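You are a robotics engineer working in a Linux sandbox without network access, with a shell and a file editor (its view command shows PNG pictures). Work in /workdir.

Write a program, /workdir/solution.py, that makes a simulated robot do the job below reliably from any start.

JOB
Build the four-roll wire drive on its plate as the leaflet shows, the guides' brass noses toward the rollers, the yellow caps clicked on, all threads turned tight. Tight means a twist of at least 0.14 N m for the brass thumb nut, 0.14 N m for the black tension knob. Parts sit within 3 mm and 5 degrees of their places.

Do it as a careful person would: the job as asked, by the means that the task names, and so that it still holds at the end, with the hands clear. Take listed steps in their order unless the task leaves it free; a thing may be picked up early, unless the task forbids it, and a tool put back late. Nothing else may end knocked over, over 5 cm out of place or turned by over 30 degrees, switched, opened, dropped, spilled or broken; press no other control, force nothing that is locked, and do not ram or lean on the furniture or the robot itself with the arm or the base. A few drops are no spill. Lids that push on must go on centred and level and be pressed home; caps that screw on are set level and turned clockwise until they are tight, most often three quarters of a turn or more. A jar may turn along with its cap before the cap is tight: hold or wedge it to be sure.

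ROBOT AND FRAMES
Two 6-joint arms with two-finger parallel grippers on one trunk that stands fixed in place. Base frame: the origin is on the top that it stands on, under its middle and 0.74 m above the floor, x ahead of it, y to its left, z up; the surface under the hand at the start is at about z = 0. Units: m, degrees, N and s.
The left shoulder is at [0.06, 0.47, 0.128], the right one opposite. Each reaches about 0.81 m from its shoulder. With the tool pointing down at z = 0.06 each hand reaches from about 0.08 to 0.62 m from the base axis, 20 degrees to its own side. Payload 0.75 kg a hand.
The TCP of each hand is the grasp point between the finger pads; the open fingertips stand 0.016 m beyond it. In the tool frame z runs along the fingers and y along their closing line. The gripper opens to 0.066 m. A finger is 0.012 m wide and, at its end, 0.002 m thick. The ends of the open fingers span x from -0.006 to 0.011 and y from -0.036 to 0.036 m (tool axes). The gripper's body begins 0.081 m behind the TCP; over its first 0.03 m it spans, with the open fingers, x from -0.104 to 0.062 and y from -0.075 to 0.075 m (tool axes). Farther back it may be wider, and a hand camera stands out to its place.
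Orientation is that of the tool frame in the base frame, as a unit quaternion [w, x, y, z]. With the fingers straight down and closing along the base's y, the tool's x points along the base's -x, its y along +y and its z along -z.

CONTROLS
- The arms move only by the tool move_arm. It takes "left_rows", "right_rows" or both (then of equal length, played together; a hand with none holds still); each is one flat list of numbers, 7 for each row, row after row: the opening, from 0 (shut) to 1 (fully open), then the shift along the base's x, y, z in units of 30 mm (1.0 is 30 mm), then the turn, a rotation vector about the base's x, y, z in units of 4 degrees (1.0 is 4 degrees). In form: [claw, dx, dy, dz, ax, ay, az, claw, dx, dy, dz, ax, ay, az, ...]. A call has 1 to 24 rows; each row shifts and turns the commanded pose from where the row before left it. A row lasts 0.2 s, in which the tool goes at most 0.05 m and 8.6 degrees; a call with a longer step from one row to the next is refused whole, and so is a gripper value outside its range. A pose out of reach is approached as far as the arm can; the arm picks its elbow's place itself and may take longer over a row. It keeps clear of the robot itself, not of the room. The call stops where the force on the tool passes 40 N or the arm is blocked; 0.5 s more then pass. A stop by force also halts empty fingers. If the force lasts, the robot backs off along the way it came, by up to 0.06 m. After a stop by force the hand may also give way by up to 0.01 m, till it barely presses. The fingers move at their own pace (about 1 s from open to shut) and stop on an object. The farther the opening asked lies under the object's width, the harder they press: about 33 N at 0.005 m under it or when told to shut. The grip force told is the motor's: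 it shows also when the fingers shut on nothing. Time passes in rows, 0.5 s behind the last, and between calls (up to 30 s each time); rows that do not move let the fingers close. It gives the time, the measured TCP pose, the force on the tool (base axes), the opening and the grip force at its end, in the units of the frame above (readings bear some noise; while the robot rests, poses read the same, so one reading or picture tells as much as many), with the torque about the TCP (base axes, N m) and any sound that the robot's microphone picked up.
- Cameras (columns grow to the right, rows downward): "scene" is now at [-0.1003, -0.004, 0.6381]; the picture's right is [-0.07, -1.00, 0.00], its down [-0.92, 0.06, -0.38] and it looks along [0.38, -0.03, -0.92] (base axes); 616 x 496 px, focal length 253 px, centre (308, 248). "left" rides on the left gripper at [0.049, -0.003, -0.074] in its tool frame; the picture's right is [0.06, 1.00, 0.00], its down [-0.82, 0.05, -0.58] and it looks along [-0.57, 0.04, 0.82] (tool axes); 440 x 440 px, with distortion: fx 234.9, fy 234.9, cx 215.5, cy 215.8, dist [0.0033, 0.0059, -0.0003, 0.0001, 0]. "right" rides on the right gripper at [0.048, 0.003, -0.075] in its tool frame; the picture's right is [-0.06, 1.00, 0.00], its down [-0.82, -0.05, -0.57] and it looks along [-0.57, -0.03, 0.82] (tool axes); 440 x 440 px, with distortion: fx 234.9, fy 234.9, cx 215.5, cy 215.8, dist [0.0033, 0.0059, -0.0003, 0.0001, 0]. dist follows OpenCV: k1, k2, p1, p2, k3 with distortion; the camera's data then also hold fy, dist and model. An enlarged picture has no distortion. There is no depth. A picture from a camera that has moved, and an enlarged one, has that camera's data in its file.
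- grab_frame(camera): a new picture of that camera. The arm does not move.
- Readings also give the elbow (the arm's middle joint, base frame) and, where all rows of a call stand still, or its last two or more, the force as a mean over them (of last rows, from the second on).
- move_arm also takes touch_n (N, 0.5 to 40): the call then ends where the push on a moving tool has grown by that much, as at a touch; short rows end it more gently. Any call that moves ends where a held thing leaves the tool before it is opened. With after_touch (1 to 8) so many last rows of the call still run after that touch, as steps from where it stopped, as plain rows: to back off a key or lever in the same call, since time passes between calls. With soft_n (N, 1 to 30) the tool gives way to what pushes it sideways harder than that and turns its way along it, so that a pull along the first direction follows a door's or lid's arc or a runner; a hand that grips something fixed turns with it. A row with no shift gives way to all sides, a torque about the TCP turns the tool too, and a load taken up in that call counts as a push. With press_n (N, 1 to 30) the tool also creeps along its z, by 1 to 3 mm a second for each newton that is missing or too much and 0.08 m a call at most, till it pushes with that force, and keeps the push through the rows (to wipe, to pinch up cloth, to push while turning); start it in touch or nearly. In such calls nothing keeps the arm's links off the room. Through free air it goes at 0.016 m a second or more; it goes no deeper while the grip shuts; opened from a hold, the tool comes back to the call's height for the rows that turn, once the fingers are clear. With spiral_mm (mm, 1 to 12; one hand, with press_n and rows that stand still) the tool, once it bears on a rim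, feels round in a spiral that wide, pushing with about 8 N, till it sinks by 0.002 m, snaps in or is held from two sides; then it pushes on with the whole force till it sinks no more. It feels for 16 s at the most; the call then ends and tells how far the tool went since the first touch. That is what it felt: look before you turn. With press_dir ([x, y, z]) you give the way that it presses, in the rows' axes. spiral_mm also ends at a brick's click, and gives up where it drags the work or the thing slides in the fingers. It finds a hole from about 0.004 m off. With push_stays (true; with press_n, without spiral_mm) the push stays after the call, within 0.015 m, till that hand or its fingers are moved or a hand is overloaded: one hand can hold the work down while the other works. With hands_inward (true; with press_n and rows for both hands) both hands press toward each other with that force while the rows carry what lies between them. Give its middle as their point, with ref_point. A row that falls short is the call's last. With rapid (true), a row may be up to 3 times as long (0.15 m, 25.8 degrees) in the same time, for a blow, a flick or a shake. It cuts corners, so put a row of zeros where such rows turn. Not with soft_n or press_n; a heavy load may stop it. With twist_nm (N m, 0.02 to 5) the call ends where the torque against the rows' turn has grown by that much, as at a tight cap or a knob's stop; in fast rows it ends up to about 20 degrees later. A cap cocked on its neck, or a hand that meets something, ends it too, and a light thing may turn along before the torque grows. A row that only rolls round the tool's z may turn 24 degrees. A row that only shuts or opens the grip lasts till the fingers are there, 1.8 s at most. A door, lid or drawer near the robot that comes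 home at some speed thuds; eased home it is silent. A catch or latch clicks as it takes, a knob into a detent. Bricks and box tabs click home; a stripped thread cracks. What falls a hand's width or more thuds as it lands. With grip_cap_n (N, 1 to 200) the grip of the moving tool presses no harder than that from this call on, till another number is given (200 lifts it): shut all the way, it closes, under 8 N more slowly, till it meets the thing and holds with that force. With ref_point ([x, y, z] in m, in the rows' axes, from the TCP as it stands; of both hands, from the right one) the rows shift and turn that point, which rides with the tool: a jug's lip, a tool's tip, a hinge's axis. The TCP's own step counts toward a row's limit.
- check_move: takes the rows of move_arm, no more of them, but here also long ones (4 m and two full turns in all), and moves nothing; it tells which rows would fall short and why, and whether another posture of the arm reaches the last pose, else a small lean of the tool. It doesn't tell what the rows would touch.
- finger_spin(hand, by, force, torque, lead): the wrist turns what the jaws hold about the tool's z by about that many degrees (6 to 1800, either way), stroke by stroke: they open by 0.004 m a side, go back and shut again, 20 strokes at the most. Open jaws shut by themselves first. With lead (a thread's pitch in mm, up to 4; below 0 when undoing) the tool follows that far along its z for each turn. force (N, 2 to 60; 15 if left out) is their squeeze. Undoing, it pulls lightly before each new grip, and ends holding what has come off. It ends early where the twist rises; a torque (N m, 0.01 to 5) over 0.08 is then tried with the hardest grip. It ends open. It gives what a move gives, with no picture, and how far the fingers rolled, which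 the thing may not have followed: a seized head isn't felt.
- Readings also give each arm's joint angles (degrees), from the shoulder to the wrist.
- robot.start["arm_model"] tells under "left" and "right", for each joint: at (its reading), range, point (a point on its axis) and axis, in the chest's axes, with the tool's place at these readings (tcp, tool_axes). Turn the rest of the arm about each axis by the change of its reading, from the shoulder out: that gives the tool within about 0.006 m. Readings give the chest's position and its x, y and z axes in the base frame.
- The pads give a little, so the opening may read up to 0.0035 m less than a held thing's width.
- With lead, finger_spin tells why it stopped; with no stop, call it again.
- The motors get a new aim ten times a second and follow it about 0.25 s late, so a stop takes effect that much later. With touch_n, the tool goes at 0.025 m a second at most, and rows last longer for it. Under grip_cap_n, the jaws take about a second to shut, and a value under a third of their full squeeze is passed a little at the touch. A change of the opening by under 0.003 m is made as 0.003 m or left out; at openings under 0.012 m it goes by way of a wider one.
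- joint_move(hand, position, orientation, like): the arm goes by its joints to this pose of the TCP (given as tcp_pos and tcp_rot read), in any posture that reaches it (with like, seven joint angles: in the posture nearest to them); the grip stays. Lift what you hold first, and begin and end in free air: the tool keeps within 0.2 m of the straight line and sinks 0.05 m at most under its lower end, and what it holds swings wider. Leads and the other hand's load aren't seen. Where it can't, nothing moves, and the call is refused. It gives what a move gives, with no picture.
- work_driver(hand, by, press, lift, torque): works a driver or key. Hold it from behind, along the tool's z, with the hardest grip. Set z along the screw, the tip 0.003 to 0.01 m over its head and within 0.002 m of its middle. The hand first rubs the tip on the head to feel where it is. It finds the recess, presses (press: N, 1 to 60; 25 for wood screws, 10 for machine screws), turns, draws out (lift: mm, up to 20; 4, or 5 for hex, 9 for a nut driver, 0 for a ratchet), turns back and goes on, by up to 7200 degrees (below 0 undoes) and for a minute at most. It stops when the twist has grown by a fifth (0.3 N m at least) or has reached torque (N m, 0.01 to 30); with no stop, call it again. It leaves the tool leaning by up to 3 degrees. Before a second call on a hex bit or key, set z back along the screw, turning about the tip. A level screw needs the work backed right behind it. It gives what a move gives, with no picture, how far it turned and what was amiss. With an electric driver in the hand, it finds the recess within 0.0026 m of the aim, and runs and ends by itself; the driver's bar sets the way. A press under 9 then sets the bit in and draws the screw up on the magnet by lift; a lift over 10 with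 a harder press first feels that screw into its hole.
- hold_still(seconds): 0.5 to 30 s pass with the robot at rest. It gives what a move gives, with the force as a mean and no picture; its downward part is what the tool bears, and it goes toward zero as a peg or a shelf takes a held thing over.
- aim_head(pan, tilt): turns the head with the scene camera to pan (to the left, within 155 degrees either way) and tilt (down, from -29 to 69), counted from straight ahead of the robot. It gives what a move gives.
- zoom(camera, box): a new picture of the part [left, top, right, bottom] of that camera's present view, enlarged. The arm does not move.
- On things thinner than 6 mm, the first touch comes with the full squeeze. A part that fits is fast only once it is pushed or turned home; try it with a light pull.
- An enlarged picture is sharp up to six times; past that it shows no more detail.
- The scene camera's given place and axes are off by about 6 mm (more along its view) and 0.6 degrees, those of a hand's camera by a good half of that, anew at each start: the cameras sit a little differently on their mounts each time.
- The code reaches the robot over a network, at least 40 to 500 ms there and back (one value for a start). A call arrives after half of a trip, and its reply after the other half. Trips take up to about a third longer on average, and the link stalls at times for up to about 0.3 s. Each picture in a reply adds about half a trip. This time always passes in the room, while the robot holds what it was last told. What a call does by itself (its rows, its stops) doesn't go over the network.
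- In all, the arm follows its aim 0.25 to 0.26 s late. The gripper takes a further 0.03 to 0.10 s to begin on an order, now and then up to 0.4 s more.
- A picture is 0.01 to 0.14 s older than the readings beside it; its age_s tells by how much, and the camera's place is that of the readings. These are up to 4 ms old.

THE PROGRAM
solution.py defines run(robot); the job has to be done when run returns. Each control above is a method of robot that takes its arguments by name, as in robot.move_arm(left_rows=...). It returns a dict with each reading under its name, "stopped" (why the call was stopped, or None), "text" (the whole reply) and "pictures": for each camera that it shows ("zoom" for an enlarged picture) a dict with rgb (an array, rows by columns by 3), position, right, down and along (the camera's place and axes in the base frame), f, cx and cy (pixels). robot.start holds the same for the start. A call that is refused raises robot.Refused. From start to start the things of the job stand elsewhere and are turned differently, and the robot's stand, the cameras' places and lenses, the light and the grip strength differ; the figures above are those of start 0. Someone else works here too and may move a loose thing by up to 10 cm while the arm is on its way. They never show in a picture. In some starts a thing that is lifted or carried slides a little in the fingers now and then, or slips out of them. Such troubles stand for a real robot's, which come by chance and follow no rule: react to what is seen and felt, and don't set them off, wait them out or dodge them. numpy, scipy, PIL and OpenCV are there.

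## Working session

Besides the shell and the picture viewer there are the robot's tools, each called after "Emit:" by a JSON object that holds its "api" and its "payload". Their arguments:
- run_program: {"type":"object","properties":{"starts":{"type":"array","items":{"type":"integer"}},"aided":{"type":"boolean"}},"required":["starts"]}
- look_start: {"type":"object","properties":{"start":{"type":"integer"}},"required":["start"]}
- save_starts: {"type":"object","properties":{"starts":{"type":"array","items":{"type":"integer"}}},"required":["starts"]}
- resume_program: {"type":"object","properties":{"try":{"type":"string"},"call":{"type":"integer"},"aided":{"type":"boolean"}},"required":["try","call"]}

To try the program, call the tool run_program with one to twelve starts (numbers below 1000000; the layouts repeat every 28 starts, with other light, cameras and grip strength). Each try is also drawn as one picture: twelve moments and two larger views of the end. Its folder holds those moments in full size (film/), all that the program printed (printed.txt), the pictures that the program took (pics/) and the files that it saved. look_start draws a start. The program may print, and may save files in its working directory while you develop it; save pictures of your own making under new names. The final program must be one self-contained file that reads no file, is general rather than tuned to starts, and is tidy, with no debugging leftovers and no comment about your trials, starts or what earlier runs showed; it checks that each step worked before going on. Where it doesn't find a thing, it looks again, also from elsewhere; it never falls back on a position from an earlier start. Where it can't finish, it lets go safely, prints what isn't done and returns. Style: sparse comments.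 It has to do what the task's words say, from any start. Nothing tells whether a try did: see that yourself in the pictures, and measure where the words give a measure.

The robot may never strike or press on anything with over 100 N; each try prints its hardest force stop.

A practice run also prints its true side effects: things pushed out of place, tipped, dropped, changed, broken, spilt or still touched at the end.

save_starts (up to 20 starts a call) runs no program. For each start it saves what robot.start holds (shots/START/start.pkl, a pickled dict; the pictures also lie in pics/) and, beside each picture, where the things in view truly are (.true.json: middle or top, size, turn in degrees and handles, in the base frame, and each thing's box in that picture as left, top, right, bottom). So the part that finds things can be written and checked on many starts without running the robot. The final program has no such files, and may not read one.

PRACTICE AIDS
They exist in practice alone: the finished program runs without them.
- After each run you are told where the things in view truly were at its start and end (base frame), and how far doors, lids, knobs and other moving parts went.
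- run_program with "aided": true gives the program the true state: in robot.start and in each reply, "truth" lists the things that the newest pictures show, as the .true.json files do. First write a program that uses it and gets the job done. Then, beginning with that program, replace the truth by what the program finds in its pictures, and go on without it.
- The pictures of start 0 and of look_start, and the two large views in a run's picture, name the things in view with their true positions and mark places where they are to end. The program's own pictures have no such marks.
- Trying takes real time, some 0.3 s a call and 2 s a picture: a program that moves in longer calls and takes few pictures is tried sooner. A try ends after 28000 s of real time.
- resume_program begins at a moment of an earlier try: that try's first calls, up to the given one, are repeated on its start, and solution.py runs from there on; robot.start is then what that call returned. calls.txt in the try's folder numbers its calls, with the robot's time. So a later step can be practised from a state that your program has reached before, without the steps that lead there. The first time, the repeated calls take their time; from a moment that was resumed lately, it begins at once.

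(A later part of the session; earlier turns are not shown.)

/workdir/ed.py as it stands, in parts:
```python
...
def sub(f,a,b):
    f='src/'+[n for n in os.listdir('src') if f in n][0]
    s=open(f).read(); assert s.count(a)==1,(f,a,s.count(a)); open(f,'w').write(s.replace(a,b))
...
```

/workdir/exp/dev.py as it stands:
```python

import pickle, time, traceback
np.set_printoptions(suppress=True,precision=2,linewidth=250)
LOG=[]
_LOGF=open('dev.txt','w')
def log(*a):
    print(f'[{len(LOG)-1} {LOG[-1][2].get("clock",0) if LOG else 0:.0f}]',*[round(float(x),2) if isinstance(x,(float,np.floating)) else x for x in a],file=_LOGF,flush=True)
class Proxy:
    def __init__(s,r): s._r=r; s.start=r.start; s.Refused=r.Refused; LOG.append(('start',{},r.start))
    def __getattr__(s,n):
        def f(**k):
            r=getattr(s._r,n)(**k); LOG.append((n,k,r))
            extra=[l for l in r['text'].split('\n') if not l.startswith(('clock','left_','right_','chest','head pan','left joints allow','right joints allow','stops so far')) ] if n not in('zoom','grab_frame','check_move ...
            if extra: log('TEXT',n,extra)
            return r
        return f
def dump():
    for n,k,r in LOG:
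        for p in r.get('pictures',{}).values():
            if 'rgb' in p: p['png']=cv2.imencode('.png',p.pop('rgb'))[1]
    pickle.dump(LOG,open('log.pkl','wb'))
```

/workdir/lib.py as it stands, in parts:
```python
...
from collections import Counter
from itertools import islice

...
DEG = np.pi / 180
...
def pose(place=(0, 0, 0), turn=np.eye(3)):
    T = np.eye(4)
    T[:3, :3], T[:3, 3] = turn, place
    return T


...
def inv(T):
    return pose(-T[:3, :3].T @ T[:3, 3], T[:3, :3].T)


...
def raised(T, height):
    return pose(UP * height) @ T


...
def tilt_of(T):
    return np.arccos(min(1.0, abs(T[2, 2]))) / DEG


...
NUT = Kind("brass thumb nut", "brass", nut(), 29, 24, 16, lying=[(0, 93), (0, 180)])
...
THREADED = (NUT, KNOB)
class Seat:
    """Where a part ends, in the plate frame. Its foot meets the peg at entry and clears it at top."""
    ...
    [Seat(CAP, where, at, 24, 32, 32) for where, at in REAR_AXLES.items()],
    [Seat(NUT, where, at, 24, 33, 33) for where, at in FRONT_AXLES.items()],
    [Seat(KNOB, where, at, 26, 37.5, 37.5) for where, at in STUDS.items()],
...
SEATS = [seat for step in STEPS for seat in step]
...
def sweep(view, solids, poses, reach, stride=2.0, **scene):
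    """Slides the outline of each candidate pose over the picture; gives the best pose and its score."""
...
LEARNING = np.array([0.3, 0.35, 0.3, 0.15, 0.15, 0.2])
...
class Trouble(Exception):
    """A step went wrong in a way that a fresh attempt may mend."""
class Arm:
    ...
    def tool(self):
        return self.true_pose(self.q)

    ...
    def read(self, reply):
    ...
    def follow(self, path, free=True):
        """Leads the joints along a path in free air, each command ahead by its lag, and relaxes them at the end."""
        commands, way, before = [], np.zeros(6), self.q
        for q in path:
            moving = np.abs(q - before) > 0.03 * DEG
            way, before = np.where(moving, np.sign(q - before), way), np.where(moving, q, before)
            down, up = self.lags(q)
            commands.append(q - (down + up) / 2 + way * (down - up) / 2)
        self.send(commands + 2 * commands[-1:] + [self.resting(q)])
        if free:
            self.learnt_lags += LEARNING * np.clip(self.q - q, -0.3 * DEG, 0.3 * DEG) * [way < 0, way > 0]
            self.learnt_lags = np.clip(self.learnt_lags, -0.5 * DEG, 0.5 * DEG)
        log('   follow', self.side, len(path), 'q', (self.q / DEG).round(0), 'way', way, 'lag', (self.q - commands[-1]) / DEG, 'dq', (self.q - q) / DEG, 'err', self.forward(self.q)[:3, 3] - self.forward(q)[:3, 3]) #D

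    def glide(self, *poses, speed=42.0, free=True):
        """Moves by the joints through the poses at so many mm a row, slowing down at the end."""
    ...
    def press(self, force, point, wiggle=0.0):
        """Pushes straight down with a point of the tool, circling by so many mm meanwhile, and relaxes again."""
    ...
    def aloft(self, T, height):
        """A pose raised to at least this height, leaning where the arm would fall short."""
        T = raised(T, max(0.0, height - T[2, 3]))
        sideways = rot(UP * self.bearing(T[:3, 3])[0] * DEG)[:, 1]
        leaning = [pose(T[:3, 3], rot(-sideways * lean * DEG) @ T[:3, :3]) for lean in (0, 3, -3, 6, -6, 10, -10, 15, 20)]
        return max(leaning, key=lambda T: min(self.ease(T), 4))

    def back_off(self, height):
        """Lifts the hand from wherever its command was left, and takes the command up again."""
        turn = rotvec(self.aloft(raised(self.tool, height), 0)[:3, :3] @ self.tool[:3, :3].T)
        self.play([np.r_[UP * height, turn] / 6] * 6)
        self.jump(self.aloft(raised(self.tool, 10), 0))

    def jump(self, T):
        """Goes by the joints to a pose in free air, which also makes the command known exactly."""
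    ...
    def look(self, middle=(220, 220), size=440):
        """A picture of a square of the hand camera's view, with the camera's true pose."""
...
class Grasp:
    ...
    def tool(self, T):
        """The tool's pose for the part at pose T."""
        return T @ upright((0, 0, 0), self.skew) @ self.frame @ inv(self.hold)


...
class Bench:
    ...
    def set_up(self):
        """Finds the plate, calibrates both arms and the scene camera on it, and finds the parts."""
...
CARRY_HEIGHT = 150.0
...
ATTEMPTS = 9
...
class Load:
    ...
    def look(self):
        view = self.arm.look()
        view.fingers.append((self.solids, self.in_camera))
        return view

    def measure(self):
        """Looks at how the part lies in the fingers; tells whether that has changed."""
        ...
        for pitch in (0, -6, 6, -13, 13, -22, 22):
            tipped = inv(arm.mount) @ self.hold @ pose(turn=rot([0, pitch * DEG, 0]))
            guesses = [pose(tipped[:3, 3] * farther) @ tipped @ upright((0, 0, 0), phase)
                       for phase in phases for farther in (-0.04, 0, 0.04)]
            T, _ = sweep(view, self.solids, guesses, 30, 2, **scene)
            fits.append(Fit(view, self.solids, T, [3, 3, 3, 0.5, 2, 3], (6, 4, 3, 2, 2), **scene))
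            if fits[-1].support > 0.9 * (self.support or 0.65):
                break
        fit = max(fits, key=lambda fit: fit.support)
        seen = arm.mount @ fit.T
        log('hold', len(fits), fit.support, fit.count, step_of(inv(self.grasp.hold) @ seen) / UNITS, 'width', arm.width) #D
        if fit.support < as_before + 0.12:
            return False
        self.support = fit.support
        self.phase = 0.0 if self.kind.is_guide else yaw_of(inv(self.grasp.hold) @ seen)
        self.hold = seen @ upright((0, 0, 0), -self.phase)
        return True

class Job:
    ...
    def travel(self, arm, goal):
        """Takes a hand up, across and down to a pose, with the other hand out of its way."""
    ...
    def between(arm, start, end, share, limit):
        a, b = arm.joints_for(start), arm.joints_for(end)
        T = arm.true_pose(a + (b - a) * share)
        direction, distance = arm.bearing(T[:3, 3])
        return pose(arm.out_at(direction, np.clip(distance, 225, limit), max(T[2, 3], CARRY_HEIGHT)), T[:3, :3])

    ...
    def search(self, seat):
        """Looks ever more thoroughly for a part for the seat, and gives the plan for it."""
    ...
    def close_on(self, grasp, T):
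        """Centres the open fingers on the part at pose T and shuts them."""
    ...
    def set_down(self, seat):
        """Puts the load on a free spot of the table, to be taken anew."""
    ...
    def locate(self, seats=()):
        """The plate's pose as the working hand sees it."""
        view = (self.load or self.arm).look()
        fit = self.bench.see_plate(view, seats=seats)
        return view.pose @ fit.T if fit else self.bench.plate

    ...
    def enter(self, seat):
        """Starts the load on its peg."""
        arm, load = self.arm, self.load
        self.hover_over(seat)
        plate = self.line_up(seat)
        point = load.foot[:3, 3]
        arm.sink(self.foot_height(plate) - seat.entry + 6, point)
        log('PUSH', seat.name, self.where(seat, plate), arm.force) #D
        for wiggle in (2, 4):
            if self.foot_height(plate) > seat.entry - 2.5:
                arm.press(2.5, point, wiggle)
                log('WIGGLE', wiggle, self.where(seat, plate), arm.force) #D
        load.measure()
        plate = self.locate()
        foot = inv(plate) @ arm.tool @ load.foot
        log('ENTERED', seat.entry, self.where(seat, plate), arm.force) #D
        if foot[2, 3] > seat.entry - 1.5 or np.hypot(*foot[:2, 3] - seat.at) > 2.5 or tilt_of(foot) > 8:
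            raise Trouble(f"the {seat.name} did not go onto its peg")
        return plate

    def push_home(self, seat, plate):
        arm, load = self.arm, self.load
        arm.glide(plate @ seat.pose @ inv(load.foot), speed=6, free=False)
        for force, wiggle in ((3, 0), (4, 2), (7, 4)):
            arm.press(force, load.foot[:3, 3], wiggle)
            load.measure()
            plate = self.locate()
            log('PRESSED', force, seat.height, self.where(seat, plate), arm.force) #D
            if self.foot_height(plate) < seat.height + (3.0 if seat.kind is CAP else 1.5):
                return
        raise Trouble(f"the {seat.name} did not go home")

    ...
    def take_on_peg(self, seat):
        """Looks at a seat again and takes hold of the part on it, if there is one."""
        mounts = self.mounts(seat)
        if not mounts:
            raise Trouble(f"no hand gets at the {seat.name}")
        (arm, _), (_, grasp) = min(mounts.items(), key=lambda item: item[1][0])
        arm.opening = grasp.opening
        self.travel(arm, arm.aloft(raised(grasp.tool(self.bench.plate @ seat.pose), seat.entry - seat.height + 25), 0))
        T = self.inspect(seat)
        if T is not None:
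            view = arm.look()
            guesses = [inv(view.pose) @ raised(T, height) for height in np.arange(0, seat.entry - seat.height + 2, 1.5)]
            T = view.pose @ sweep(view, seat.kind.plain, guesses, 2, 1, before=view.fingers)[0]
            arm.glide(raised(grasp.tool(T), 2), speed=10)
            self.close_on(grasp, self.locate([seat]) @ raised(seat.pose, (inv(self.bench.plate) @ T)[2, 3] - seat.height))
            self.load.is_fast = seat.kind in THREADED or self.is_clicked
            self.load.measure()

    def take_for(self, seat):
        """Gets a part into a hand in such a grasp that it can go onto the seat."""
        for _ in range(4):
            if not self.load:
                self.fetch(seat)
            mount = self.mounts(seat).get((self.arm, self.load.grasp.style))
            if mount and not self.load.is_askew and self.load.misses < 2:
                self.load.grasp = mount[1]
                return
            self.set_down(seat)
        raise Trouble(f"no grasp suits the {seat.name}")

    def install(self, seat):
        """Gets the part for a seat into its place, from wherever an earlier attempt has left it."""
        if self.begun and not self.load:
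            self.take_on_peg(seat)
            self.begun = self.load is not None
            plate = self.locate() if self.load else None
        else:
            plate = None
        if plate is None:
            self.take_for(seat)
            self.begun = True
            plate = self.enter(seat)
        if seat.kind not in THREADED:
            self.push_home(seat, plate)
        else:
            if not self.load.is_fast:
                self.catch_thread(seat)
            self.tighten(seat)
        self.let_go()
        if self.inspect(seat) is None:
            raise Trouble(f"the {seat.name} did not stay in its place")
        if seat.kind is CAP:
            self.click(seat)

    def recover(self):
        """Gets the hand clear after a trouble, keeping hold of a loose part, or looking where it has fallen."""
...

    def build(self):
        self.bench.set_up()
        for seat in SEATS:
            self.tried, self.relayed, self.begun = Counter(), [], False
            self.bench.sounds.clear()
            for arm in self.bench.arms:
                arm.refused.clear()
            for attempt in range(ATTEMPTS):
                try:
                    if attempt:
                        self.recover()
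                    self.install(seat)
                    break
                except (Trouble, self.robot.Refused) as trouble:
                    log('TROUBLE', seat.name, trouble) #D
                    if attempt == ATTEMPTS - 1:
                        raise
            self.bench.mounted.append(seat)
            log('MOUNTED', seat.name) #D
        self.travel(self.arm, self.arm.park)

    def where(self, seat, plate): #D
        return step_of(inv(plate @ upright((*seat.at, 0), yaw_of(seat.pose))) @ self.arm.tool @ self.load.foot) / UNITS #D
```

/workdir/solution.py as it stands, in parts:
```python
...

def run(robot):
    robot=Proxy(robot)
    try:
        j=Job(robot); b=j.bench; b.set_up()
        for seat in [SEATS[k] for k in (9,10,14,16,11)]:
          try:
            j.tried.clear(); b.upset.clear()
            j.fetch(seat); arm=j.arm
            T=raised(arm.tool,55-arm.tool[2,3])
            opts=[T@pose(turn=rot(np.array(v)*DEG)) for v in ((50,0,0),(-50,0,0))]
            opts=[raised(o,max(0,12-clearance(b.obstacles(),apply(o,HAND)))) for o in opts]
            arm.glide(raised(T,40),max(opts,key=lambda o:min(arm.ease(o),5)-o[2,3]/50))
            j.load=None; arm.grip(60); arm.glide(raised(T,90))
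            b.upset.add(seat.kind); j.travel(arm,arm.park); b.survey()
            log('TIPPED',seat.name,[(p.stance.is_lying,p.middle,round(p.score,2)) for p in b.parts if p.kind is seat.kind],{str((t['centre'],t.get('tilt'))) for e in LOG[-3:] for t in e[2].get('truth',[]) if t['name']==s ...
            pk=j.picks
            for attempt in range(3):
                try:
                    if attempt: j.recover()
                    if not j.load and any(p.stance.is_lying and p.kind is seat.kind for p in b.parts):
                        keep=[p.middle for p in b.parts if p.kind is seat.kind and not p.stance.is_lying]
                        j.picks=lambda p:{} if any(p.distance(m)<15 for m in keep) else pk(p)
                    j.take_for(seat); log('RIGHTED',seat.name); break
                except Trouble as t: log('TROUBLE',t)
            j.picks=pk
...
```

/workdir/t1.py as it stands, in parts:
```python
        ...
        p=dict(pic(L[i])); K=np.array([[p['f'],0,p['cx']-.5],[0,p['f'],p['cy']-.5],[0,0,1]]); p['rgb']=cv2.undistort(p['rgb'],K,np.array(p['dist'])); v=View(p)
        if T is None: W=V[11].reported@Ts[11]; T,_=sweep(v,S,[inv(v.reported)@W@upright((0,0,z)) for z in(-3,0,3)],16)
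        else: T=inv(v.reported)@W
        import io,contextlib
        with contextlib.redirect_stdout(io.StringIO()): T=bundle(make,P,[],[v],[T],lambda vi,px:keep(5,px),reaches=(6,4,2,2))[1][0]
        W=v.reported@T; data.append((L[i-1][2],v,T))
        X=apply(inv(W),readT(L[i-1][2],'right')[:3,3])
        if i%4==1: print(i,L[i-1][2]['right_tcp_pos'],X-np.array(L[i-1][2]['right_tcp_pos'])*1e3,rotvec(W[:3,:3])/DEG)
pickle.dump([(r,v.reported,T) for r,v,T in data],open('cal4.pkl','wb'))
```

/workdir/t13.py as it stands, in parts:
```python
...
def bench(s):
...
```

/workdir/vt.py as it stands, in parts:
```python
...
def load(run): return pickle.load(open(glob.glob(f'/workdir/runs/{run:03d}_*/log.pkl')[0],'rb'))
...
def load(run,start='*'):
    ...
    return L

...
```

```bash
cd /workdir && for r in 016 017; do for d in runs/${r}_start*; do echo $d $(grep -c PUSH $d/dev.txt) $(grep -c "WIGGLE 2" $d/dev.txt);  done; done; for d in runs/017_start*; do grep -E "PUSH|WIGGLE|ENTERED" $d/dev.txt | grep -B1 -A2 "WIGGLE 2" | grep -v '^--' | sed 's/\] \[.*$/]/' | cut -c1-100; done | head -48
```

```text
runs/016_start12 4 0
runs/016_start2 20 3
runs/016_start4 10 3
runs/016_start7 10 2
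runs/017_start12 15 3
runs/017_start4 19 4
runs/017_start5 16 3
runs/017_start7 21 5
[326 437] PUSH white middle guide (middle) [ 0.95 -0.15  8.6   0.7  -1.44 -0.28]
[328 441] WIGGLE 2 [ 0.71 -0.4   2.39  0.93 -1.72 -0.2 ]
[330 0] ENTERED 10 [ 0.76 -0.22  2.03  0.93 -1.73 -0.  ]
[365 484] PUSH blue inlet guide (left) [-0.14  0.01  8.63  0.54  0.71 -0.49]
[367 488] WIGGLE 2 [-0.14 -0.65  4.02  0.28  0.84 -0.44]
[369 0] ENTERED 10 [-0.27 -0.73  3.97  0.26  0.89 -0.23]
[393 524] PUSH orange outlet guide (right) [-0.59 -0.4   3.27  1.08  0.39  0.05]
[420 558] PUSH yellow axle cap (rear left) [ 0.21  0.71 31.43  0.59  0.03  0.32]
[422 562] WIGGLE 2 [ 0.63 -0.49 26.71  0.58  0.12  0.25]
[424 0] ENTERED 32 [ 0.5  -0.48 26.94  0.61  0.07  0.25]
[456 602] PUSH yellow axle cap (rear right) [ 0.45  0.11 29.25  0.77 -0.01 -0.27]
[154 268] PUSH black hub gear (rear right) [-0.01  0.16 22.28  2.58 -0.14  0.86]
[156 272] WIGGLE 2 [-0.05  0.56 13.84  3.18  0.33  0.96]
[158 0] ENTERED 24 [ 0.04  0.34 14.22  3.15  0.76  1.01]
[192 327] PUSH red feed roller (front left) [-0.26 -0.49 18.84 -0.73  0.02  0.08]
[381 592] PUSH orange outlet guide (right) [-1.59 -0.5  10.67 -0.18  0.9   0.54]
[383 596] WIGGLE 2 [-2.45 -1.29 10.54 -0.06  1.29  0.92]
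[385 601] WIGGLE 4 [-3.46 -2.6  10.85  0.1   1.81  1.41]
[387 0] ENTERED 10 [-3.41 -2.36 10.73  0.16  1.76  1.39]
[504 760] PUSH brass thumb nut (front left) [ 0.11  0.65 30.58  0.28 -0.19 -0.02]
[506 765] WIGGLE 2 [ 0.02  0.63 30.47  0.24 -0.04 -0.08]
[508 0] ENTERED 33 [ 0.07  0.67 30.46  0.17  0.02 -0.17]
[587 910] PUSH brass thumb nut (front right) [-0.15 -0.07 30.39 -1.25  0.41  2.34]
[655 1046] PUSH black tension knob (left) [ 0.56 -0.34 38.19  0.69 -0.12 -0.26]
[657 1050] WIGGLE 2 [ 0.74  1.42 33.05  1.06  0.44 -0.01]
[659 0] ENTERED 37.5 [ 0.66  1.42 33.1   1.1   0.5  -0.05]
[725 1193] PUSH black tension knob (right) [ 1.39 -0.53 32.   -1.45  0.16  1.05]
[203 293] PUSH red feed roller (front left) [ 1.44  1.69 24.57 -1.92 -1.08  0.15]
[205 297] WIGGLE 2 [ 0.59  0.37 16.1  -2.95 -0.69  0.19]
[207 0] ENTERED 24 [ 0.69  0.03 15.82 -2.95 -0.78  0.27]
[250 350] PUSH red feed roller (front right) [-0.45  3.   23.99 -1.25  0.57  0.64]
[252 354] WIGGLE 2 [-0.7   4.31 24.1  -0.81  0.77  0.51]
[254 358] WIGGLE 4 [-0.55  6.89 24.15 -0.08  1.14  0.17]
[256 0] ENTERED 24 [-0.14  6.99 23.88 -0.91  0.38  0.09]
[545 714] PUSH brass thumb nut (front left) [ 0.25 -0.1  30.74 -0.11  0.55  0.01]
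[547 718] WIGGLE 2 [ 0.23 -0.03 30.62  0.04  0.62 -0.03]
[549 722] WIGGLE 4 [ 0.16  0.08 30.12  0.3   0.93 -0.15]
[551 0] ENTERED 33 [-0.22 -0.15 30.35  0.24  1.13 -0.18]
[392 679] PUSH orange outlet guide (right) [ 0.48  0.15  8.48  0.4   0.42 -0.52]
[394 684] WIGGLE 2 [ 0.59  0.28  6.8   0.65  0.55 -0.32]
[396 0] ENTERED 10 [ 0.43  0.12  6.69  0.44  0.61 -0.29]
[431 747] PUSH yellow axle cap (rear left) [-0.31  0.12 29.08 -0.09  0.68 -0.06]
[469 814] PUSH yellow axle cap (rear right) [ 0.08 -1.73 32.97 -0.39  1.45 -0.07]
[471 819] WIGGLE 2 [-0.07  0.2  26.32  0.06  1.91  0.03]
[473 0] ENTERED 32 [-0.03  0.69 26.56  0.01  1.82  0.24]
[511 882] PUSH brass thumb nut (front left) [ 0.34 -0.69 30.49 -0.61 -0.1   0.4 ]
[523 897] PUSH brass thumb nut (front left) [-0.14 -0.04 30.73 -0.07 -0.81 -0.11]
[525 902] WIGGLE 2 [-0.04 -0.16 30.62 -0.28 -0.97 -0.01]
```

```bash
cd /workdir && cat > t40.py <<'E'
import sys,re,glob,numpy as np
for d in sorted(glob.glob(f'runs/{sys.argv[1]}_start*')):
    out=[];n=0
    for l in open(d+'/dev.txt'):
        m=re.search(r'align \[\s*(\S+)\s+(\S+?)\s*\]',l)
        if m: n+=1; last=np.hypot(float(m[1]),float(m[2]))
        m=re.search(r'PUSH (.*?) \[(.*?)\]',l)
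        if m:
            v=np.array(m[2].split(),float); out.append(f'{n}:{last:.1f}>{np.hypot(*v[:2]):.1f}'); n=0
    print(d,' '.join(out))
E
python t40.py 017; cat ed.py; cat rep.py
```

```text
runs/017_start12 3:0.4>0.5 2:0.1>0.9 3:0.3>0.3 7:0.6>0.2 2:0.4>0.3 4:0.4>0.3 5:0.6>0.0 9:0.5>0.6 3:0.3>0.7 9:0.5>1.0 7:0.3>0.1 2:0.3>0.7 2:0.4>0.7 2:0.2>0.5 3:0.3>0.9
runs/017_start4 3:0.3>0.3 2:0.4>0.4 2:0.4>0.2 3:0.4>0.3 5:0.6>0.2 5:0.6>0.6 5:0.6>0.5 2:0.3>0.2 3:0.3>0.1 2:0.5>1.2 2:0.5>0.8 9:0.8>1.7 2:0.3>0.7 2:0.2>0.2 6:0.4>0.5 7:0.7>0.7 8:0.1>0.2 2:0.1>0.7 2:0.5>1.5
runs/017_start5 3:0.3>0.5 2:0.4>0.7 3:0.2>0.6 8:0.5>0.3 3:0.3>0.4 4:0.5>2.2 9:1.0>3.0 5:0.1>0.1 4:0.1>0.5 5:0.6>0.8 5:0.1>0.5 3:0.4>0.8 2:0.3>1.7 3:0.4>1.4 8:0.4>0.2 5:0.3>0.3
runs/017_start7 6:0.6>0.3 2:0.4>0.3 5:0.5>0.2 3:0.5>0.1 3:0.1>0.3 4:0.5>0.2 2:0.3>0.1 10:0.8>0.2 6:0.5>0.9 8:0.2>0.9 3:0.3>0.6 5:0.6>0.5 4:0.2>0.3 2:0.3>1.7 6:0.7>0.8 2:0.1>0.1 8:0.8>2.1 7:0.8>2.1 3:0.2>0.9 6:0.5>0.6 4:0.4>0.8
import os; os.chdir('/workdir')
def sub(f,a,b):
    f='src/'+[n for n in os.listdir('src') if f in n][0]
    s=open(f).read(); assert s.count(a)==1,(f,a,s.count(a)); open(f,'w').write(s.replace(a,b))
def between(f,a,b,new):
    f='src/'+[n for n in os.listdir('src') if f in n][0]
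    s=open(f).read(); assert s.count(a)==1,(f,a,s.count(a)); i=s.index(a); j=s.index(b,i) if b else len(s); open(f,'w').write(s[:i]+new+s[j:])
import sys,glob,re
for d in sorted(glob.glob(f'/workdir/runs/{int(sys.argv[1]):03d}_start*')):
    if len(sys.argv)>3 and d.split('start')[-1] not in sys.argv[3:]: continue
    pat=sys.argv[2] if len(sys.argv)>2 and sys.argv[2] else 'TROUBLE|Error|DONE|RELAY|heard: (?!snap)|Trouble:'
    L=open(d+'/dev.txt').read().split('\n')
    print('==',d.split('/')[-1],sum('MOUNTED' in l for l in L),'mounted')
    for l in L:
        if re.search(pat,l): print(re.sub(' +',' ',l).replace('; the commanded pose is now the measured one','').replace('[ ','[')[:230])
```

```bash
cd /workdir && cp -r src src_019 && cat > e1.py <<'E'
from ed import *
sub('arm','''        commands, way, before = [], np.zeros(6), self.q
''','''        commands, way, start, before = [], np.zeros(6), self.q, self.q
''')
sub('arm','''            self.learnt_lags += LEARNING * np.clip(self.q - q, -0.3 * DEG, 0.3 * DEG) * [way < 0, way > 0]
            self.learnt_lags = np.clip(self.learnt_lags, -0.5 * DEG, 0.5 * DEG)
''','''            stuck = np.abs(self.q - start) < 0.3 * np.abs(q - start) - 0.03 * DEG
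            lesson = LEARNING * (1 + 1.5 * stuck) * np.clip(self.q - q, -0.3 * DEG, 0.3 * DEG)
            self.learnt_lags = np.clip(self.learnt_lags + lesson * [way < 0, way > 0], -0.6 * DEG, 0.6 * DEG)
''')
sub('shapes','Seat(NUT, where, at, 24, 33, 33)','Seat(NUT, where, at, 24, 33.4, 33.4)')
sub('job','''        fit = max(fits, key=lambda fit: fit.support)
        seen''','''        fit = max(fits, key=lambda fit: fit.support - 0.005 * tilt_of(inv(self.in_camera) @ fit.T))
        seen''')
between('job','''        for wiggle in (2, 4):''','''    def push_home''','''        for wiggle, reach in ((2, 3.5), (4, 2.0)):
            foot = inv(plate) @ arm.tool @ load.foot
            if foot[2, 3] > seat.entry - 2.5 and np.hypot(*foot[:2, 3] - seat.at) < reach:
                arm.press(2.5, point, wiggle)
                log('WIGGLE', wiggle, self.where(seat, plate), arm.force) #D
        load.measure()
        plate = self.locate()
        foot = inv(plate) @ arm.tool @ load.foot
        depth = seat.entry - foot[2, 3]
        log('ENTERED', seat.entry, self.where(seat, plate), arm.force) #D
        if depth < 1.5 or np.hypot(*foot[:2, 3] - seat.at) > min(3.5, 2 + 0.3 * depth) or tilt_of(foot) > 8:
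            raise Trouble(f"the {seat.name} did not go onto its peg")
        return plate

''')
sub('job','''        """Looks at a seat again and takes hold of the part on it, if there is one."""''','''        """Looks at a seat again and takes hold of the part on it; tells whether there was one."""''')
between('job','''        if T is not None:
            view = arm.look()''','''    def take_for''','''        if T is None:
            return False
        view = arm.look()
        guesses = [inv(view.pose) @ raised(T, height) for height in np.arange(0, seat.entry - seat.height + 2, 1.5)]
        T = view.pose @ sweep(view, seat.kind.plain, guesses, 2, 1, before=view.fingers)[0]
        arm.glide(raised(grasp.tool(T), 2), speed=10)
        self.close_on(grasp, self.locate([seat]) @ raised(seat.pose, (inv(self.bench.plate) @ T)[2, 3] - seat.height))
        self.load.is_fast = seat.kind in THREADED or self.is_clicked
        self.load.measure()
        return True

''')
between('job','''    def install(self, seat):''','''        if seat.kind not in THREADED:
            self.push_home''','''    def bring(self, seat):
        """Gets the seat's part onto its peg, from wherever an earlier attempt has left it; gives the plate's pose."""
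        if self.begun and not self.load:
            self.begun = self.take_on_peg(seat)
            if self.begun:
                return self.locate()
        self.take_for(seat)
        self.begun = True
        return self.enter(seat)

    def install(self, seat):
        plate = self.bring(seat)
''')
between('job','''    def build(self):''','''    def where(''','''    def fill(self, seat):
        """Installs a seat's part, in as many attempts as that takes."""
        self.tried, self.relayed, self.begun = Counter(), [], False
        self.bench.sounds.clear()
        for arm in self.bench.arms:
            arm.refused.clear()
        for attempt in range(ATTEMPTS):
            try:
                if attempt:
                    self.recover()
                return self.install(seat)
            except (Trouble, self.robot.Refused) as trouble:
                log('TROUBLE', seat.name, trouble) #D
                if attempt == ATTEMPTS - 1:
                    raise

    def build(self):
        self.bench.set_up()
        for seat in SEATS:
            self.fill(seat)
            self.bench.mounted.append(seat)
            log('MOUNTED', seat.name) #D
        self.travel(self.arm, self.arm.park)

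    def give_up(self, seat):
        """Sets down what is in the hand and takes both hands clear."""
        for _ in range(3):
            with suppress(Trouble, self.robot.Refused):
                self.recover()
                if self.load:
                    self.set_down(seat)
                    self.arm.back_off(50)
                for arm in self.bench.arms:
                    arm.jump(arm.aloft(arm.tool, CARRY_HEIGHT))
                    arm.jump(arm.park)
                return

''')
s=open('src/g_job.py').read().rstrip('\n')+'''


def run(robot):
    robot = Proxy(robot) #D
    job = Job(robot)
    try:
        job.build()
        print("The wire drive is built.")
        log('DONE') #D
    except Exception as trouble:
        log(traceback.format_exc()) #D
        open_seats = [seat for seat in SEATS if seat not in job.bench.mounted]
        print(f"Stopped: {trouble}. Not done: {', '.join(seat.name for seat in open_seats) or 'nothing'}.")
        job.give_up(open_seats[0] if open_seats else None)
    finally: dump() #D
'''
open('src/g_job.py','w').write(s)
sub('geo','from itertools','from contextlib import suppress\nfrom itertools')
E
python e1.py && cat > mk.sh <<'E'
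#!/bin/bash
# lib.py: offline library; dev.py: logging build; final.py: tidy build
cd /workdir; cat src/[a-y]_*.py > lib.py; cat lib.py exp/dev.py > devsol.py; grep -v '#D$' lib.py | cat -s > /dev/null; python - <<'P'
import re
s=''.join(l for l in open('/workdir/lib.py') if not l.rstrip().endswith('#D'))
s=re.sub(r'\n{4,}','\n\n\n',s)
open('/workdir/final.py','w').write(s)
compile(s,'final','exec')
P
E
./mk.sh && cp devsol.py solution.py && grep -n "log(" final.py | head; tail -32 final.py
```

```text
805:        image = np.log(image + 20)
826:    grey = np.log(from_above(view, view.smooth.mean(2), 0, xs, ys) + 20)
                    raise

    def build(self):
        self.bench.set_up()
        for seat in SEATS:
            self.fill(seat)
            self.bench.mounted.append(seat)
        self.travel(self.arm, self.arm.park)

    def give_up(self, seat):
        """Sets down what is in the hand and takes both hands clear."""
        for _ in range(3):
            with suppress(Trouble, self.robot.Refused):
                self.recover()
                if self.load:
                    self.set_down(seat)
                    self.arm.back_off(50)
                for arm in self.bench.arms:
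                    arm.jump(arm.aloft(arm.tool, CARRY_HEIGHT))
                    arm.jump(arm.park)
                return


def run(robot):
    job = Job(robot)
    try:
        job.build()
        print("The wire drive is built.")
    except Exception as trouble:
        open_seats = [seat for seat in SEATS if seat not in job.bench.mounted]
        print(f"Stopped: {trouble}. Not done: {', '.join(seat.name for seat in open_seats) or 'nothing'}.")
        job.give_up(open_seats[0] if open_seats else None)
```

Emit:
{"api": "run_program", "payload": {"starts": [12,5,2,8,9,0,1,3]}}

```text
start 12: the program ran to its end; ended at 1627 s after 935 calls; force stops 0; side effects: none; picture: runs/020_start12/film.png
truly, at the start (base frame, m): cream drive gear middle [0.154, 0.023, 0.011], turned -38.0 degrees; black hub gear middle [0.378, -0.006, 0.011], turned -101.0 degrees; red feed roller middle [0.333, -0.439, 0.006], turned -37.0 degrees; black hub gear middle [0.374, 0.172, 0.011], turned -145.0 degrees; red feed roller middle [0.461, -0.281, 0.006], turned -109.0 degrees; black hub gear middle [0.303, 0.111, 0.011], turned -94.0 degrees; green pressure roller middle [0.23, -0.421, 0.006], turned 57.0 degrees; black hub gear middle [0.267, 0.271, 0.011], turned 170.0 degrees; green pressure roller middle [0.106, -0.071, 0.006], turned 73.0 degrees; blue inlet guide middle [0.196, 0.092, 0.016], turned 30.0 degrees; white middle guide middle [0.158, 0.167, 0.016], turned 141.0 degrees; orange outlet guide middle [0.084, 0.132, 0.016], turned -84.0 degrees; brass thumb nut middle [0.275, -0.298, 0.015], turned -117.0 degrees; brass thumb nut middle [0.046, -0.349, 0.015], turned 24.0 degrees; yellow axle cap middle [0.469, -0.466, 0.007],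 turned -114.0 degrees; yellow axle cap middle [0.062, -0.164, 0.007], turned 14.0 degrees
truly, at the end (base frame, m): cream drive gear middle [0.228, -0.08, 0.055], turned 7.0 degrees; black hub gear middle [0.246, -0.118, 0.055], turned -43.0 degrees; red feed roller middle [0.246, -0.042, 0.06], turned -8.0 degrees; black hub gear middle [0.246, -0.042, 0.055], turned 168.0 degrees; red feed roller middle [0.246, -0.117, 0.06], turned -48.0 degrees; black hub gear middle [0.284, -0.042, 0.055], turned -64.0 degrees; green pressure roller middle [0.284, -0.042, 0.06], turned 73.0 degrees; black hub gear middle [0.284, -0.118, 0.055], turned -141.0 degrees; green pressure roller middle [0.284, -0.118, 0.06], turned 89.0 degrees; blue inlet guide middle [0.265, -0.004, 0.058], turned -90.0 degrees; white middle guide middle [0.265, -0.08, 0.058], turned 90.0 degrees; orange outlet guide middle [0.265, -0.155, 0.058], turned -90.0 degrees; brass thumb nut middle [0.246, -0.042, 0.081], turned -101.0 degrees; brass thumb nut middle [0.046, -0.349, 0.015], turned 24.0 degrees; yellow axle cap middle [0.284, -0.042, 0.073], turned -53.0 degrees; yellow axle cap middle [0.284, -0.118, 0.073], turned 14.0 degrees
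Stopped: no brass thumb nut was found within reach. Not done: brass thumb nut (front right), black tension knob (left), black tension knob (right).

start 5: the program ran to its end; ended at 1299 s after 890 calls; force stops 0; side effects: none; picture: runs/020_start5/film.png
truly, at the start (base frame, m): cream drive gear middle [0.125, 0.114, 0.011], turned -102.0 degrees; black hub gear middle [0.416, 0.295, 0.011], turned -123.0 degrees; red feed roller middle [0.41, -0.14, 0.006], turned -151.0 degrees; black hub gear middle [0.241, 0.216, 0.011], turned -80.0 degrees; red feed roller middle [0.456, -0.031, 0.006], turned 19.0 degrees; black hub gear middle [0.429, 0.396, 0.011], turned 145.0 degrees; green pressure roller middle [0.291, -0.164, 0.006], turned 121.0 degrees; black hub gear middle [0.341, 0.156, 0.011], turned 121.0 degrees; green pressure roller middle [0.174, -0.02, 0.006], turned 159.0 degrees; blue inlet guide middle [0.027, 0.093, 0.016], turned -153.0 degrees; white middle guide middle [0.103, 0.303, 0.016], turned -1.0 degrees; orange outlet guide middle [0.12, 0.209, 0.016], turned -9.0 degrees; brass thumb nut middle [0.304, -0.384, 0.015], turned -164.0 degrees; brass thumb nut middle [0.209, -0.146, 0.015], turned 115.0 degrees; yellow axle cap middle [0.32, -0.265, 0.007], turned 86.0 degrees; yellow axle cap middle [0.35, -0.383, 0.007], turned 0.0 degrees
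truly, at the end (base frame, m): cream drive gear middle [0.228, 0.02, 0.055], turned -118.0 degrees; black hub gear middle [0.284, 0.058, 0.055], turned -134.0 degrees; red feed roller middle [0.247, 0.058, 0.06], turned -150.0 degrees; black hub gear middle [0.246, -0.018, 0.055], turned -62.0 degrees; red feed roller middle [0.246, -0.017, 0.06], turned 78.0 degrees; black hub gear middle [0.246, 0.058, 0.055], turned 54.0 degrees; green pressure roller middle [0.283, 0.058, 0.06], turned 106.0 degrees; black hub gear middle [0.284, -0.018, 0.055], turned -164.0 degrees; green pressure roller middle [0.284, -0.018, 0.06], turned -128.0 degrees; blue inlet guide middle [0.265, 0.096, 0.058], turned -90.0 degrees; white middle guide middle [0.265, 0.02, 0.058], turned -89.0 degrees; orange outlet guide middle [0.265, -0.056, 0.058], turned -90.0 degrees; brass thumb nut middle [0.246, 0.058, 0.081], turned -98.0 degrees; brass thumb nut middle [0.246, -0.018, 0.081], turned 118.0 degrees; yellow axle cap middle [0.284, -0.018, 0.073], turned 116.0 degrees; yellow axle cap middle [0.284, 0.058, 0.073], turned -44.0 degrees
The wire drive is built.

start 2: the program ran to its end; ended at 1117 s after 531 calls; force stops 0; side effects: none; picture: runs/020_start2/film.png
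truly, at the start (base frame, m): cream drive gear middle [0.055, 0.101, 0.011], turned 160.0 degrees; black hub gear middle [0.127, 0.054, 0.011], turned 20.0 degrees; red feed roller middle [0.337, -0.361, 0.006], turned 28.0 degrees; black hub gear middle [0.471, 0.331, 0.011], turned -88.0 degrees; red feed roller middle [0.084, -0.076, 0.006], turned 56.0 degrees; black hub gear middle [0.414, 0.186, 0.011], turned -168.0 degrees; green pressure roller middle [0.311, -0.137, 0.006], turned 65.0 degrees; black hub gear middle [0.13, 0.295, 0.011], turned 177.0 degrees; green pressure roller middle [0.218, -0.285, 0.006], turned 77.0 degrees; blue inlet guide middle [0.286, 0.185, 0.016], turned -121.0 degrees; white middle guide middle [0.135, 0.135, 0.016], turned -108.0 degrees; orange outlet guide middle [0.207, 0.459, 0.016], turned 136.0 degrees; brass thumb nut middle [0.292, -0.232, 0.015], turned -94.0 degrees; brass thumb nut middle [-0.012, -0.183, 0.015], turned 104.0 degrees; yellow axle cap middle [0.416, -0.327, 0.007], turned -129.0 degrees; yellow axle cap middle [0.227, -0.218, 0.007], turned -76.0 degrees
truly, at the end (base frame, m): cream drive gear middle [0.178, 0.02, 0.055], turned -141.0 degrees; black hub gear middle [0.127, 0.054, 0.011], turned 20.0 degrees; red feed roller middle [0.337, -0.361, 0.006], turned 28.0 degrees; black hub gear middle [0.234, 0.058, 0.055], turned -85.0 degrees; red feed roller middle [0.084, -0.076, 0.006], turned 56.0 degrees; black hub gear middle [0.196, 0.058, 0.055], turned 178.0 degrees; green pressure roller middle [0.311, -0.137, 0.006], turned 65.0 degrees; black hub gear middle [0.196, -0.018, 0.055], turned -152.0 degrees; green pressure roller middle [0.218, -0.285, 0.006], turned 77.0 degrees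; blue inlet guide middle [0.286, 0.185, 0.016], turned -121.0 degrees; white middle guide middle [0.135, 0.135, 0.016], turned -108.0 degrees; orange outlet guide middle [0.207, 0.459, 0.016], turned 136.0 degrees; brass thumb nut middle [0.292, -0.232, 0.015], turned -94.0 degrees; brass thumb nut middle [-0.012, -0.183, 0.015], turned 104.0 degrees; yellow axle cap middle [0.416, -0.327, 0.007], turned -129.0 degrees; yellow axle cap middle [0.227, -0.218, 0.007], turned -76.0 degrees
Stopped: no black hub gear was found within reach. Not done: black hub gear (rear right), red feed roller (front left), red feed roller (front right), green pressure roller (rear left), green pressure roller (rear right), white middle guide (middle), blue inlet guide (left), orange outlet guide (right), yellow axle cap (rear left), yellow axle cap (rear right), brass thumb nut (front left), brass thumb nut (front right), black tension knob (left), black tension knob (right).

start 8: the program ran to its end; ended at 1320 s after 818 calls; force stops 0; side effects: none; picture: runs/020_start8/film.png
truly, at the start (base frame, m): cream drive gear middle [0.268, 0.455, 0.011], turned 81.0 degrees; black hub gear middle [0.425, 0.154, 0.011], turned 151.0 degrees; red feed roller middle [0.445, -0.036, 0.006], turned 108.0 degrees; black hub gear middle [0.153, 0.232, 0.011], turned 85.0 degrees; red feed roller middle [0.247, -0.178, 0.006], turned 84.0 degrees; black hub gear middle [0.274, 0.264, 0.011], turned -98.0 degrees; green pressure roller middle [0.475, -0.292, 0.006], turned 118.0 degrees; black hub gear middle [0.339, 0.217, 0.011], turned 62.0 degrees; green pressure roller middle [0.164, 0.009, 0.006], turned 106.0 degrees; blue inlet guide middle [0.36,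 0.282, 0.016], turned 29.0 degrees; white middle guide middle [0.456, 0.348, 0.016], turned 116.0 degrees; orange outlet guide middle [0.197, 0.347, 0.016], turned 95.0 degrees; brass thumb nut middle [0.336, -0.136, 0.015], turned 179.0 degrees; brass thumb nut middle [0.39, -0.095, 0.015], turned -82.0 degrees; yellow axle cap middle [0.503, -0.094, 0.007], turned -155.0 degrees; yellow axle cap middle [0.258, -0.3, 0.007], turned 4.0 degrees
truly, at the end (base frame, m): cream drive gear middle [0.278, 0.07, 0.055], turned 20.0 degrees; black hub gear middle [0.334, 0.032, 0.055], turned 120.0 degrees; red feed roller middle [0.296, 0.032, 0.06], turned -132.0 degrees; black hub gear middle [0.296, 0.032, 0.055], turned 117.0 degrees; red feed roller middle [0.296, 0.108, 0.06], turned 29.0 degrees; black hub gear middle [0.296, 0.108, 0.055], turned -144.0 degrees; green pressure roller middle [0.334, 0.033, 0.06], turned 119.0 degrees; black hub gear middle [0.334, 0.108, 0.055], turned 128.0 degrees; green pressure roller middle [0.334, 0.108, 0.06], turned 165.0 degrees; blue inlet guide middle [0.315, 0.146, 0.058], turned -90.0 degrees; white middle guide middle [0.315, 0.07, 0.058], turned 90.0 degrees; orange outlet guide middle [0.315, -0.006, 0.058], turned -90.0 degrees; brass thumb nut middle [0.296, 0.108, 0.081], turned -105.0 degrees; brass thumb nut middle [0.296, 0.032, 0.081], turned -61.0 degrees; yellow axle cap middle [0.334, 0.032, 0.073], turned -127.0 degrees; yellow axle cap middle [0.334, 0.108, 0.074], turned 36.0 degrees
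The wire drive is built.

start 9: the program ran to its end; ended at 1285 s after 873 calls; force stops 0; side effects: none; picture: runs/020_start9/film.png
truly, at the start (base frame, m): cream drive gear middle [0.202, -0.085, 0.011], turned 62.0 degrees; black hub gear middle [0.07, 0.295, 0.011], turned 90.0 degrees; red feed roller middle [0.273, -0.168, 0.006], turned 81.0 degrees; black hub gear middle [0.388, 0.231, 0.011], turned 48.0 degrees; red feed roller middle [0.446, -0.281, 0.006], turned -12.0 degrees; black hub gear middle [0.51, 0.188, 0.011], turned -2.0 degrees; green pressure roller middle [0.449, -0.034, 0.006], turned 14.0 degrees; green pressure roller middle [0.135, -0.209, 0.006], turned 144.0 degrees; blue inlet guide middle [0.25, 0.471, 0.016], turned 55.0 degrees; orange outlet guide middle [0.184, 0.064, 0.016], turned -105.0 degrees; brass thumb nut middle [0.298, -0.321, 0.015], turned -104.0 degrees; brass thumb nut middle [0.514, -0.099, 0.015], turned -21.0 degrees; yellow axle cap middle [0.224, 0.118, 0.007], turned 56.0 degrees; yellow axle cap middle [0.36, -0.207, 0.007], turned 87.0 degrees; black tension knob middle [0.344, 0.318, 0.016], turned -65.0 degrees; black tension knob middle [0.427, -0.157, 0.016], turned -130.0 degrees
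truly, at the end (base frame, m): cream drive gear middle [0.278, 0.07, 0.055], turned 76.0 degrees; black hub gear middle [0.296, 0.032, 0.055], turned 136.0 degrees; red feed roller middle [0.296, 0.032, 0.06], turned 169.0 degrees; black hub gear middle [0.334, 0.032, 0.055], turned 67.0 degrees; red feed roller middle [0.296, 0.108, 0.06], turned -42.0 degrees; black hub gear middle [0.334, 0.108, 0.055], turned 57.0 degrees; green pressure roller middle [0.334, 0.032, 0.06], turned -47.0 degrees; black hub gear middle [0.296, 0.108, 0.055], turned -11.0 degrees; green pressure roller middle [0.334, 0.108, 0.06], turned 148.0 degrees; blue inlet guide middle [0.315, 0.145, 0.058], turned -90.0 degrees; white middle guide middle [0.315, 0.07, 0.058], turned -90.0 degrees; orange outlet guide middle [0.315, -0.006, 0.058], turned -90.0 degrees; brass thumb nut middle [0.296, 0.108, 0.081], turned -15.0 degrees; brass thumb nut middle [0.296, 0.032, 0.081], turned -49.0 degrees; yellow axle cap middle [0.334, 0.108, 0.073], turned -170.0 degrees; yellow axle cap middle [0.334, 0.032, 0.073], turned 101.0 degrees
The wire drive is built.

start 0: the program ran to its end; ended at 698 s after 449 calls; force stops 0; side effects: none; picture: runs/020_start0/film.png
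truly, at the start (base frame, m): cream drive gear middle [0.284, 0.35, 0.011], turned 120.0 degrees; black hub gear middle [0.349, 0.236, 0.011], turned 141.0 degrees; red feed roller middle [0.457, -0.173, 0.006], turned 170.0 degrees; black hub gear middle [0.165, -0.004, 0.011], turned -100.0 degrees; red feed roller middle [0.306, -0.36, 0.006], turned 38.0 degrees; black hub gear middle [0.391, 0.063, 0.011], turned -35.0 degrees; green pressure roller middle [0.286, -0.496, 0.006], turned -139.0 degrees; black hub gear middle [0.112, 0.064, 0.011], turned -41.0 degrees; green pressure roller middle [0.462, -0.355, 0.006], turned -104.0 degrees; blue inlet guide middle [0.34, 0.159, 0.016], turned 124.0 degrees; white middle guide middle [0.426, 0.211, 0.016], turned -50.0 degrees; orange outlet guide middle [0.225, 0.078, 0.016], turned -172.0 degrees; brass thumb nut middle [0.401, -0.277, 0.015], turned -102.0 degrees; brass thumb nut middle [0.217, -0.182, 0.015], turned 89.0 degrees; yellow axle cap middle [0.207, -0.37, 0.007], turned 125.0 degrees; yellow axle cap middle [0.372, -0.34, 0.007], turned 112.0 degrees
truly, at the end (base frame, m): cream drive gear middle [0.278, -0.08, 0.055], turned 74.0 degrees; black hub gear middle [0.334, -0.042, 0.055], turned 156.0 degrees; red feed roller middle [0.296, -0.117, 0.06], turned 51.0 degrees; black hub gear middle [0.296, -0.042, 0.055], turned -153.0 degrees; red feed roller middle [0.296, -0.042, 0.06], turned 39.0 degrees; black hub gear middle [0.334, -0.118, 0.055], turned -78.0 degrees; green pressure roller middle [0.333, -0.119, 0.06], turned -108.0 degrees; black hub gear middle [0.296, -0.118, 0.055], turned -34.0 degrees; green pressure roller middle [0.334, -0.042, 0.06], turned -87.0 degrees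; blue inlet guide middle [0.34, 0.159, 0.016], turned 124.0 degrees; white middle guide middle [0.185, -0.103, 0.016], turned -90.0 degrees; orange outlet guide middle [0.225, 0.078, 0.016], turned -172.0 degrees; brass thumb nut middle [0.401, -0.277, 0.015], turned -102.0 degrees; brass thumb nut middle [0.217, -0.182, 0.015], turned 89.0 degrees; yellow axle cap middle [0.207, -0.37, 0.007], turned 125.0 degrees; yellow axle cap middle [0.372, -0.34, 0.007], turned 112.0 degrees
Stopped: the left arm did not get there: stopped in row 16 (left hand): the arm was blocked; the commanded pose is now the measured one. Not done: white middle guide (middle), blue inlet guide (left), orange outlet guide (right), yellow axle cap (rear left), yellow axle cap (rear right), brass thumb nut (front left), brass thumb nut (front right), black tension knob (left), black tension knob (right).

start 1: the program ran to its end; ended at 1376 s after 801 calls; force stops 0; side effects: none; picture: runs/020_start1/film.png
truly, at the start (base frame, m): cream drive gear middle [0.122, 0.124, 0.011], turned -84.0 degrees; black hub gear middle [0.39, 0.281, 0.011], turned 113.0 degrees; red feed roller middle [0.45, -0.25, 0.006], turned -172.0 degrees; black hub gear middle [0.292, 0.393, 0.011], turned -112.0 degrees; red feed roller middle [0.367, -0.079, 0.006], turned -2.0 degrees; black hub gear middle [0.472, 0.232, 0.011], turned 90.0 degrees; green pressure roller middle [0.45, 0.179, 0.006], turned 2.0 degrees; black hub gear middle [0.37, 0.447, 0.011], turned -28.0 degrees; green pressure roller middle [0.203, -0.053, 0.006], turned 151.0 degrees; blue inlet guide middle [0.308, 0.468, 0.016], turned -148.0 degrees; white middle guide middle [0.112, 0.319, 0.016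], turned 113.0 degrees; orange outlet guide middle [0.237, 0.562, 0.016], turned -15.0 degrees; brass thumb nut middle [0.404, -0.169, 0.015], turned 90.0 degrees; brass thumb nut middle [0.447, -0.063, 0.015], turned -62.0 degrees; yellow axle cap middle [0.201, -0.111, 0.007], turned 82.0 degrees; yellow axle cap middle [0.28, -0.037, 0.007], turned -51.0 degrees
truly, at the end (base frame, m): cream drive gear middle [0.278, 0.12, 0.055], turned -70.0 degrees; black hub gear middle [0.296, 0.082, 0.055], turned 128.0 degrees; red feed roller middle [0.296, 0.081, 0.06], turned -142.0 degrees; black hub gear middle [0.334, 0.158, 0.055], turned -128.0 degrees; red feed roller middle [0.296, 0.158, 0.06], turned 44.0 degrees; black hub gear middle [0.334, 0.082, 0.055], turned 126.0 degrees; green pressure roller middle [0.334, 0.082, 0.06], turned 66.0 degrees; black hub gear middle [0.296, 0.158, 0.055], turned -118.0 degrees; green pressure roller middle [0.333, 0.158, 0.06], turned -164.0 degrees; blue inlet guide middle [0.315, 0.195, 0.058], turned -90.0 degrees; white middle guide middle [0.315, 0.12, 0.058], turned 90.0 degrees; orange outlet guide middle [0.315, 0.045, 0.058], turned -90.0 degrees; brass thumb nut middle [0.296, 0.158, 0.081], turned 141.0 degrees; brass thumb nut middle [0.296, 0.082, 0.081], turned -13.0 degrees; yellow axle cap middle [0.334, 0.082, 0.073], turned 97.0 degrees; yellow axle cap middle [0.334, 0.158, 0.074], turned -23.0 degrees
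The wire drive is built.

start 3: the program ran to its end; ended at 1103 s after 770 calls; force stops 0; side effects: none; picture: runs/020_start3/film.png
truly, at the start (base frame, m): cream drive gear middle [0.226, 0.314, 0.011], turned 77.0 degrees; black hub gear middle [0.16, 0.033, 0.011], turned -80.0 degrees; red feed roller middle [0.065, -0.306, 0.006], turned -117.0 degrees; black hub gear middle [0.394, 0.085, 0.011], turned -167.0 degrees; red feed roller middle [0.167, -0.373, 0.006], turned 144.0 degrees; black hub gear middle [0.327, 0.237, 0.011], turned 73.0 degrees; green pressure roller middle [0.061, -0.204, 0.006], turned 20.0 degrees; black hub gear middle [0.243, 0.504, 0.011], turned -4.0 degrees; green pressure roller middle [0.264, -0.16, 0.006], turned -161.0 degrees; blue inlet guide middle [0.152, 0.189, 0.016], turned 144.0 degrees; white middle guide middle [0.283, 0.345, 0.016], turned -109.0 degrees; orange outlet guide middle [0.171, 0.282, 0.016], turned -72.0 degrees; brass thumb nut middle [0.454, -0.293, 0.015], turned 14.0 degrees; brass thumb nut middle [0.238, -0.273, 0.015], turned -144.0 degrees; yellow axle cap middle [0.45, 0.13, 0.007], turned 43.0 degrees; yellow axle cap middle [0.168, -0.126, 0.007], turned -73.0 degrees
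truly, at the end (base frame, m): cream drive gear middle [0.228, 0.02, 0.055], turned 28.0 degrees; black hub gear middle [0.284, -0.018, 0.055], turned -66.0 degrees; red feed roller middle [0.246, 0.058, 0.06], turned -176.0 degrees; black hub gear middle [0.246, -0.018, 0.055], turned -120.0 degrees; red feed roller middle [0.246, -0.018, 0.06], turned -110.0 degrees; black hub gear middle [0.246, 0.058, 0.055], turned 30.0 degrees; green pressure roller middle [0.284, -0.019, 0.06], turned -10.0 degrees; black hub gear middle [0.284, 0.058, 0.055], turned -47.0 degrees; green pressure roller middle [0.283, 0.057, 0.06], turned 166.0 degrees; blue inlet guide middle [0.265, 0.096, 0.058], turned -90.0 degrees; white middle guide middle [0.265, 0.02, 0.058], turned -90.0 degrees; orange outlet guide middle [0.265, -0.056, 0.058], turned -90.0 degrees; brass thumb nut middle [0.246, 0.058, 0.081], turned 92.0 degrees; brass thumb nut middle [0.246, -0.018, 0.081], turned -125.0 degrees; yellow axle cap middle [0.284, 0.058, 0.073], turned 59.0 degrees; yellow axle cap middle [0.284, -0.018, 0.073], turned -85.0 degrees
The wire drive is built.
```

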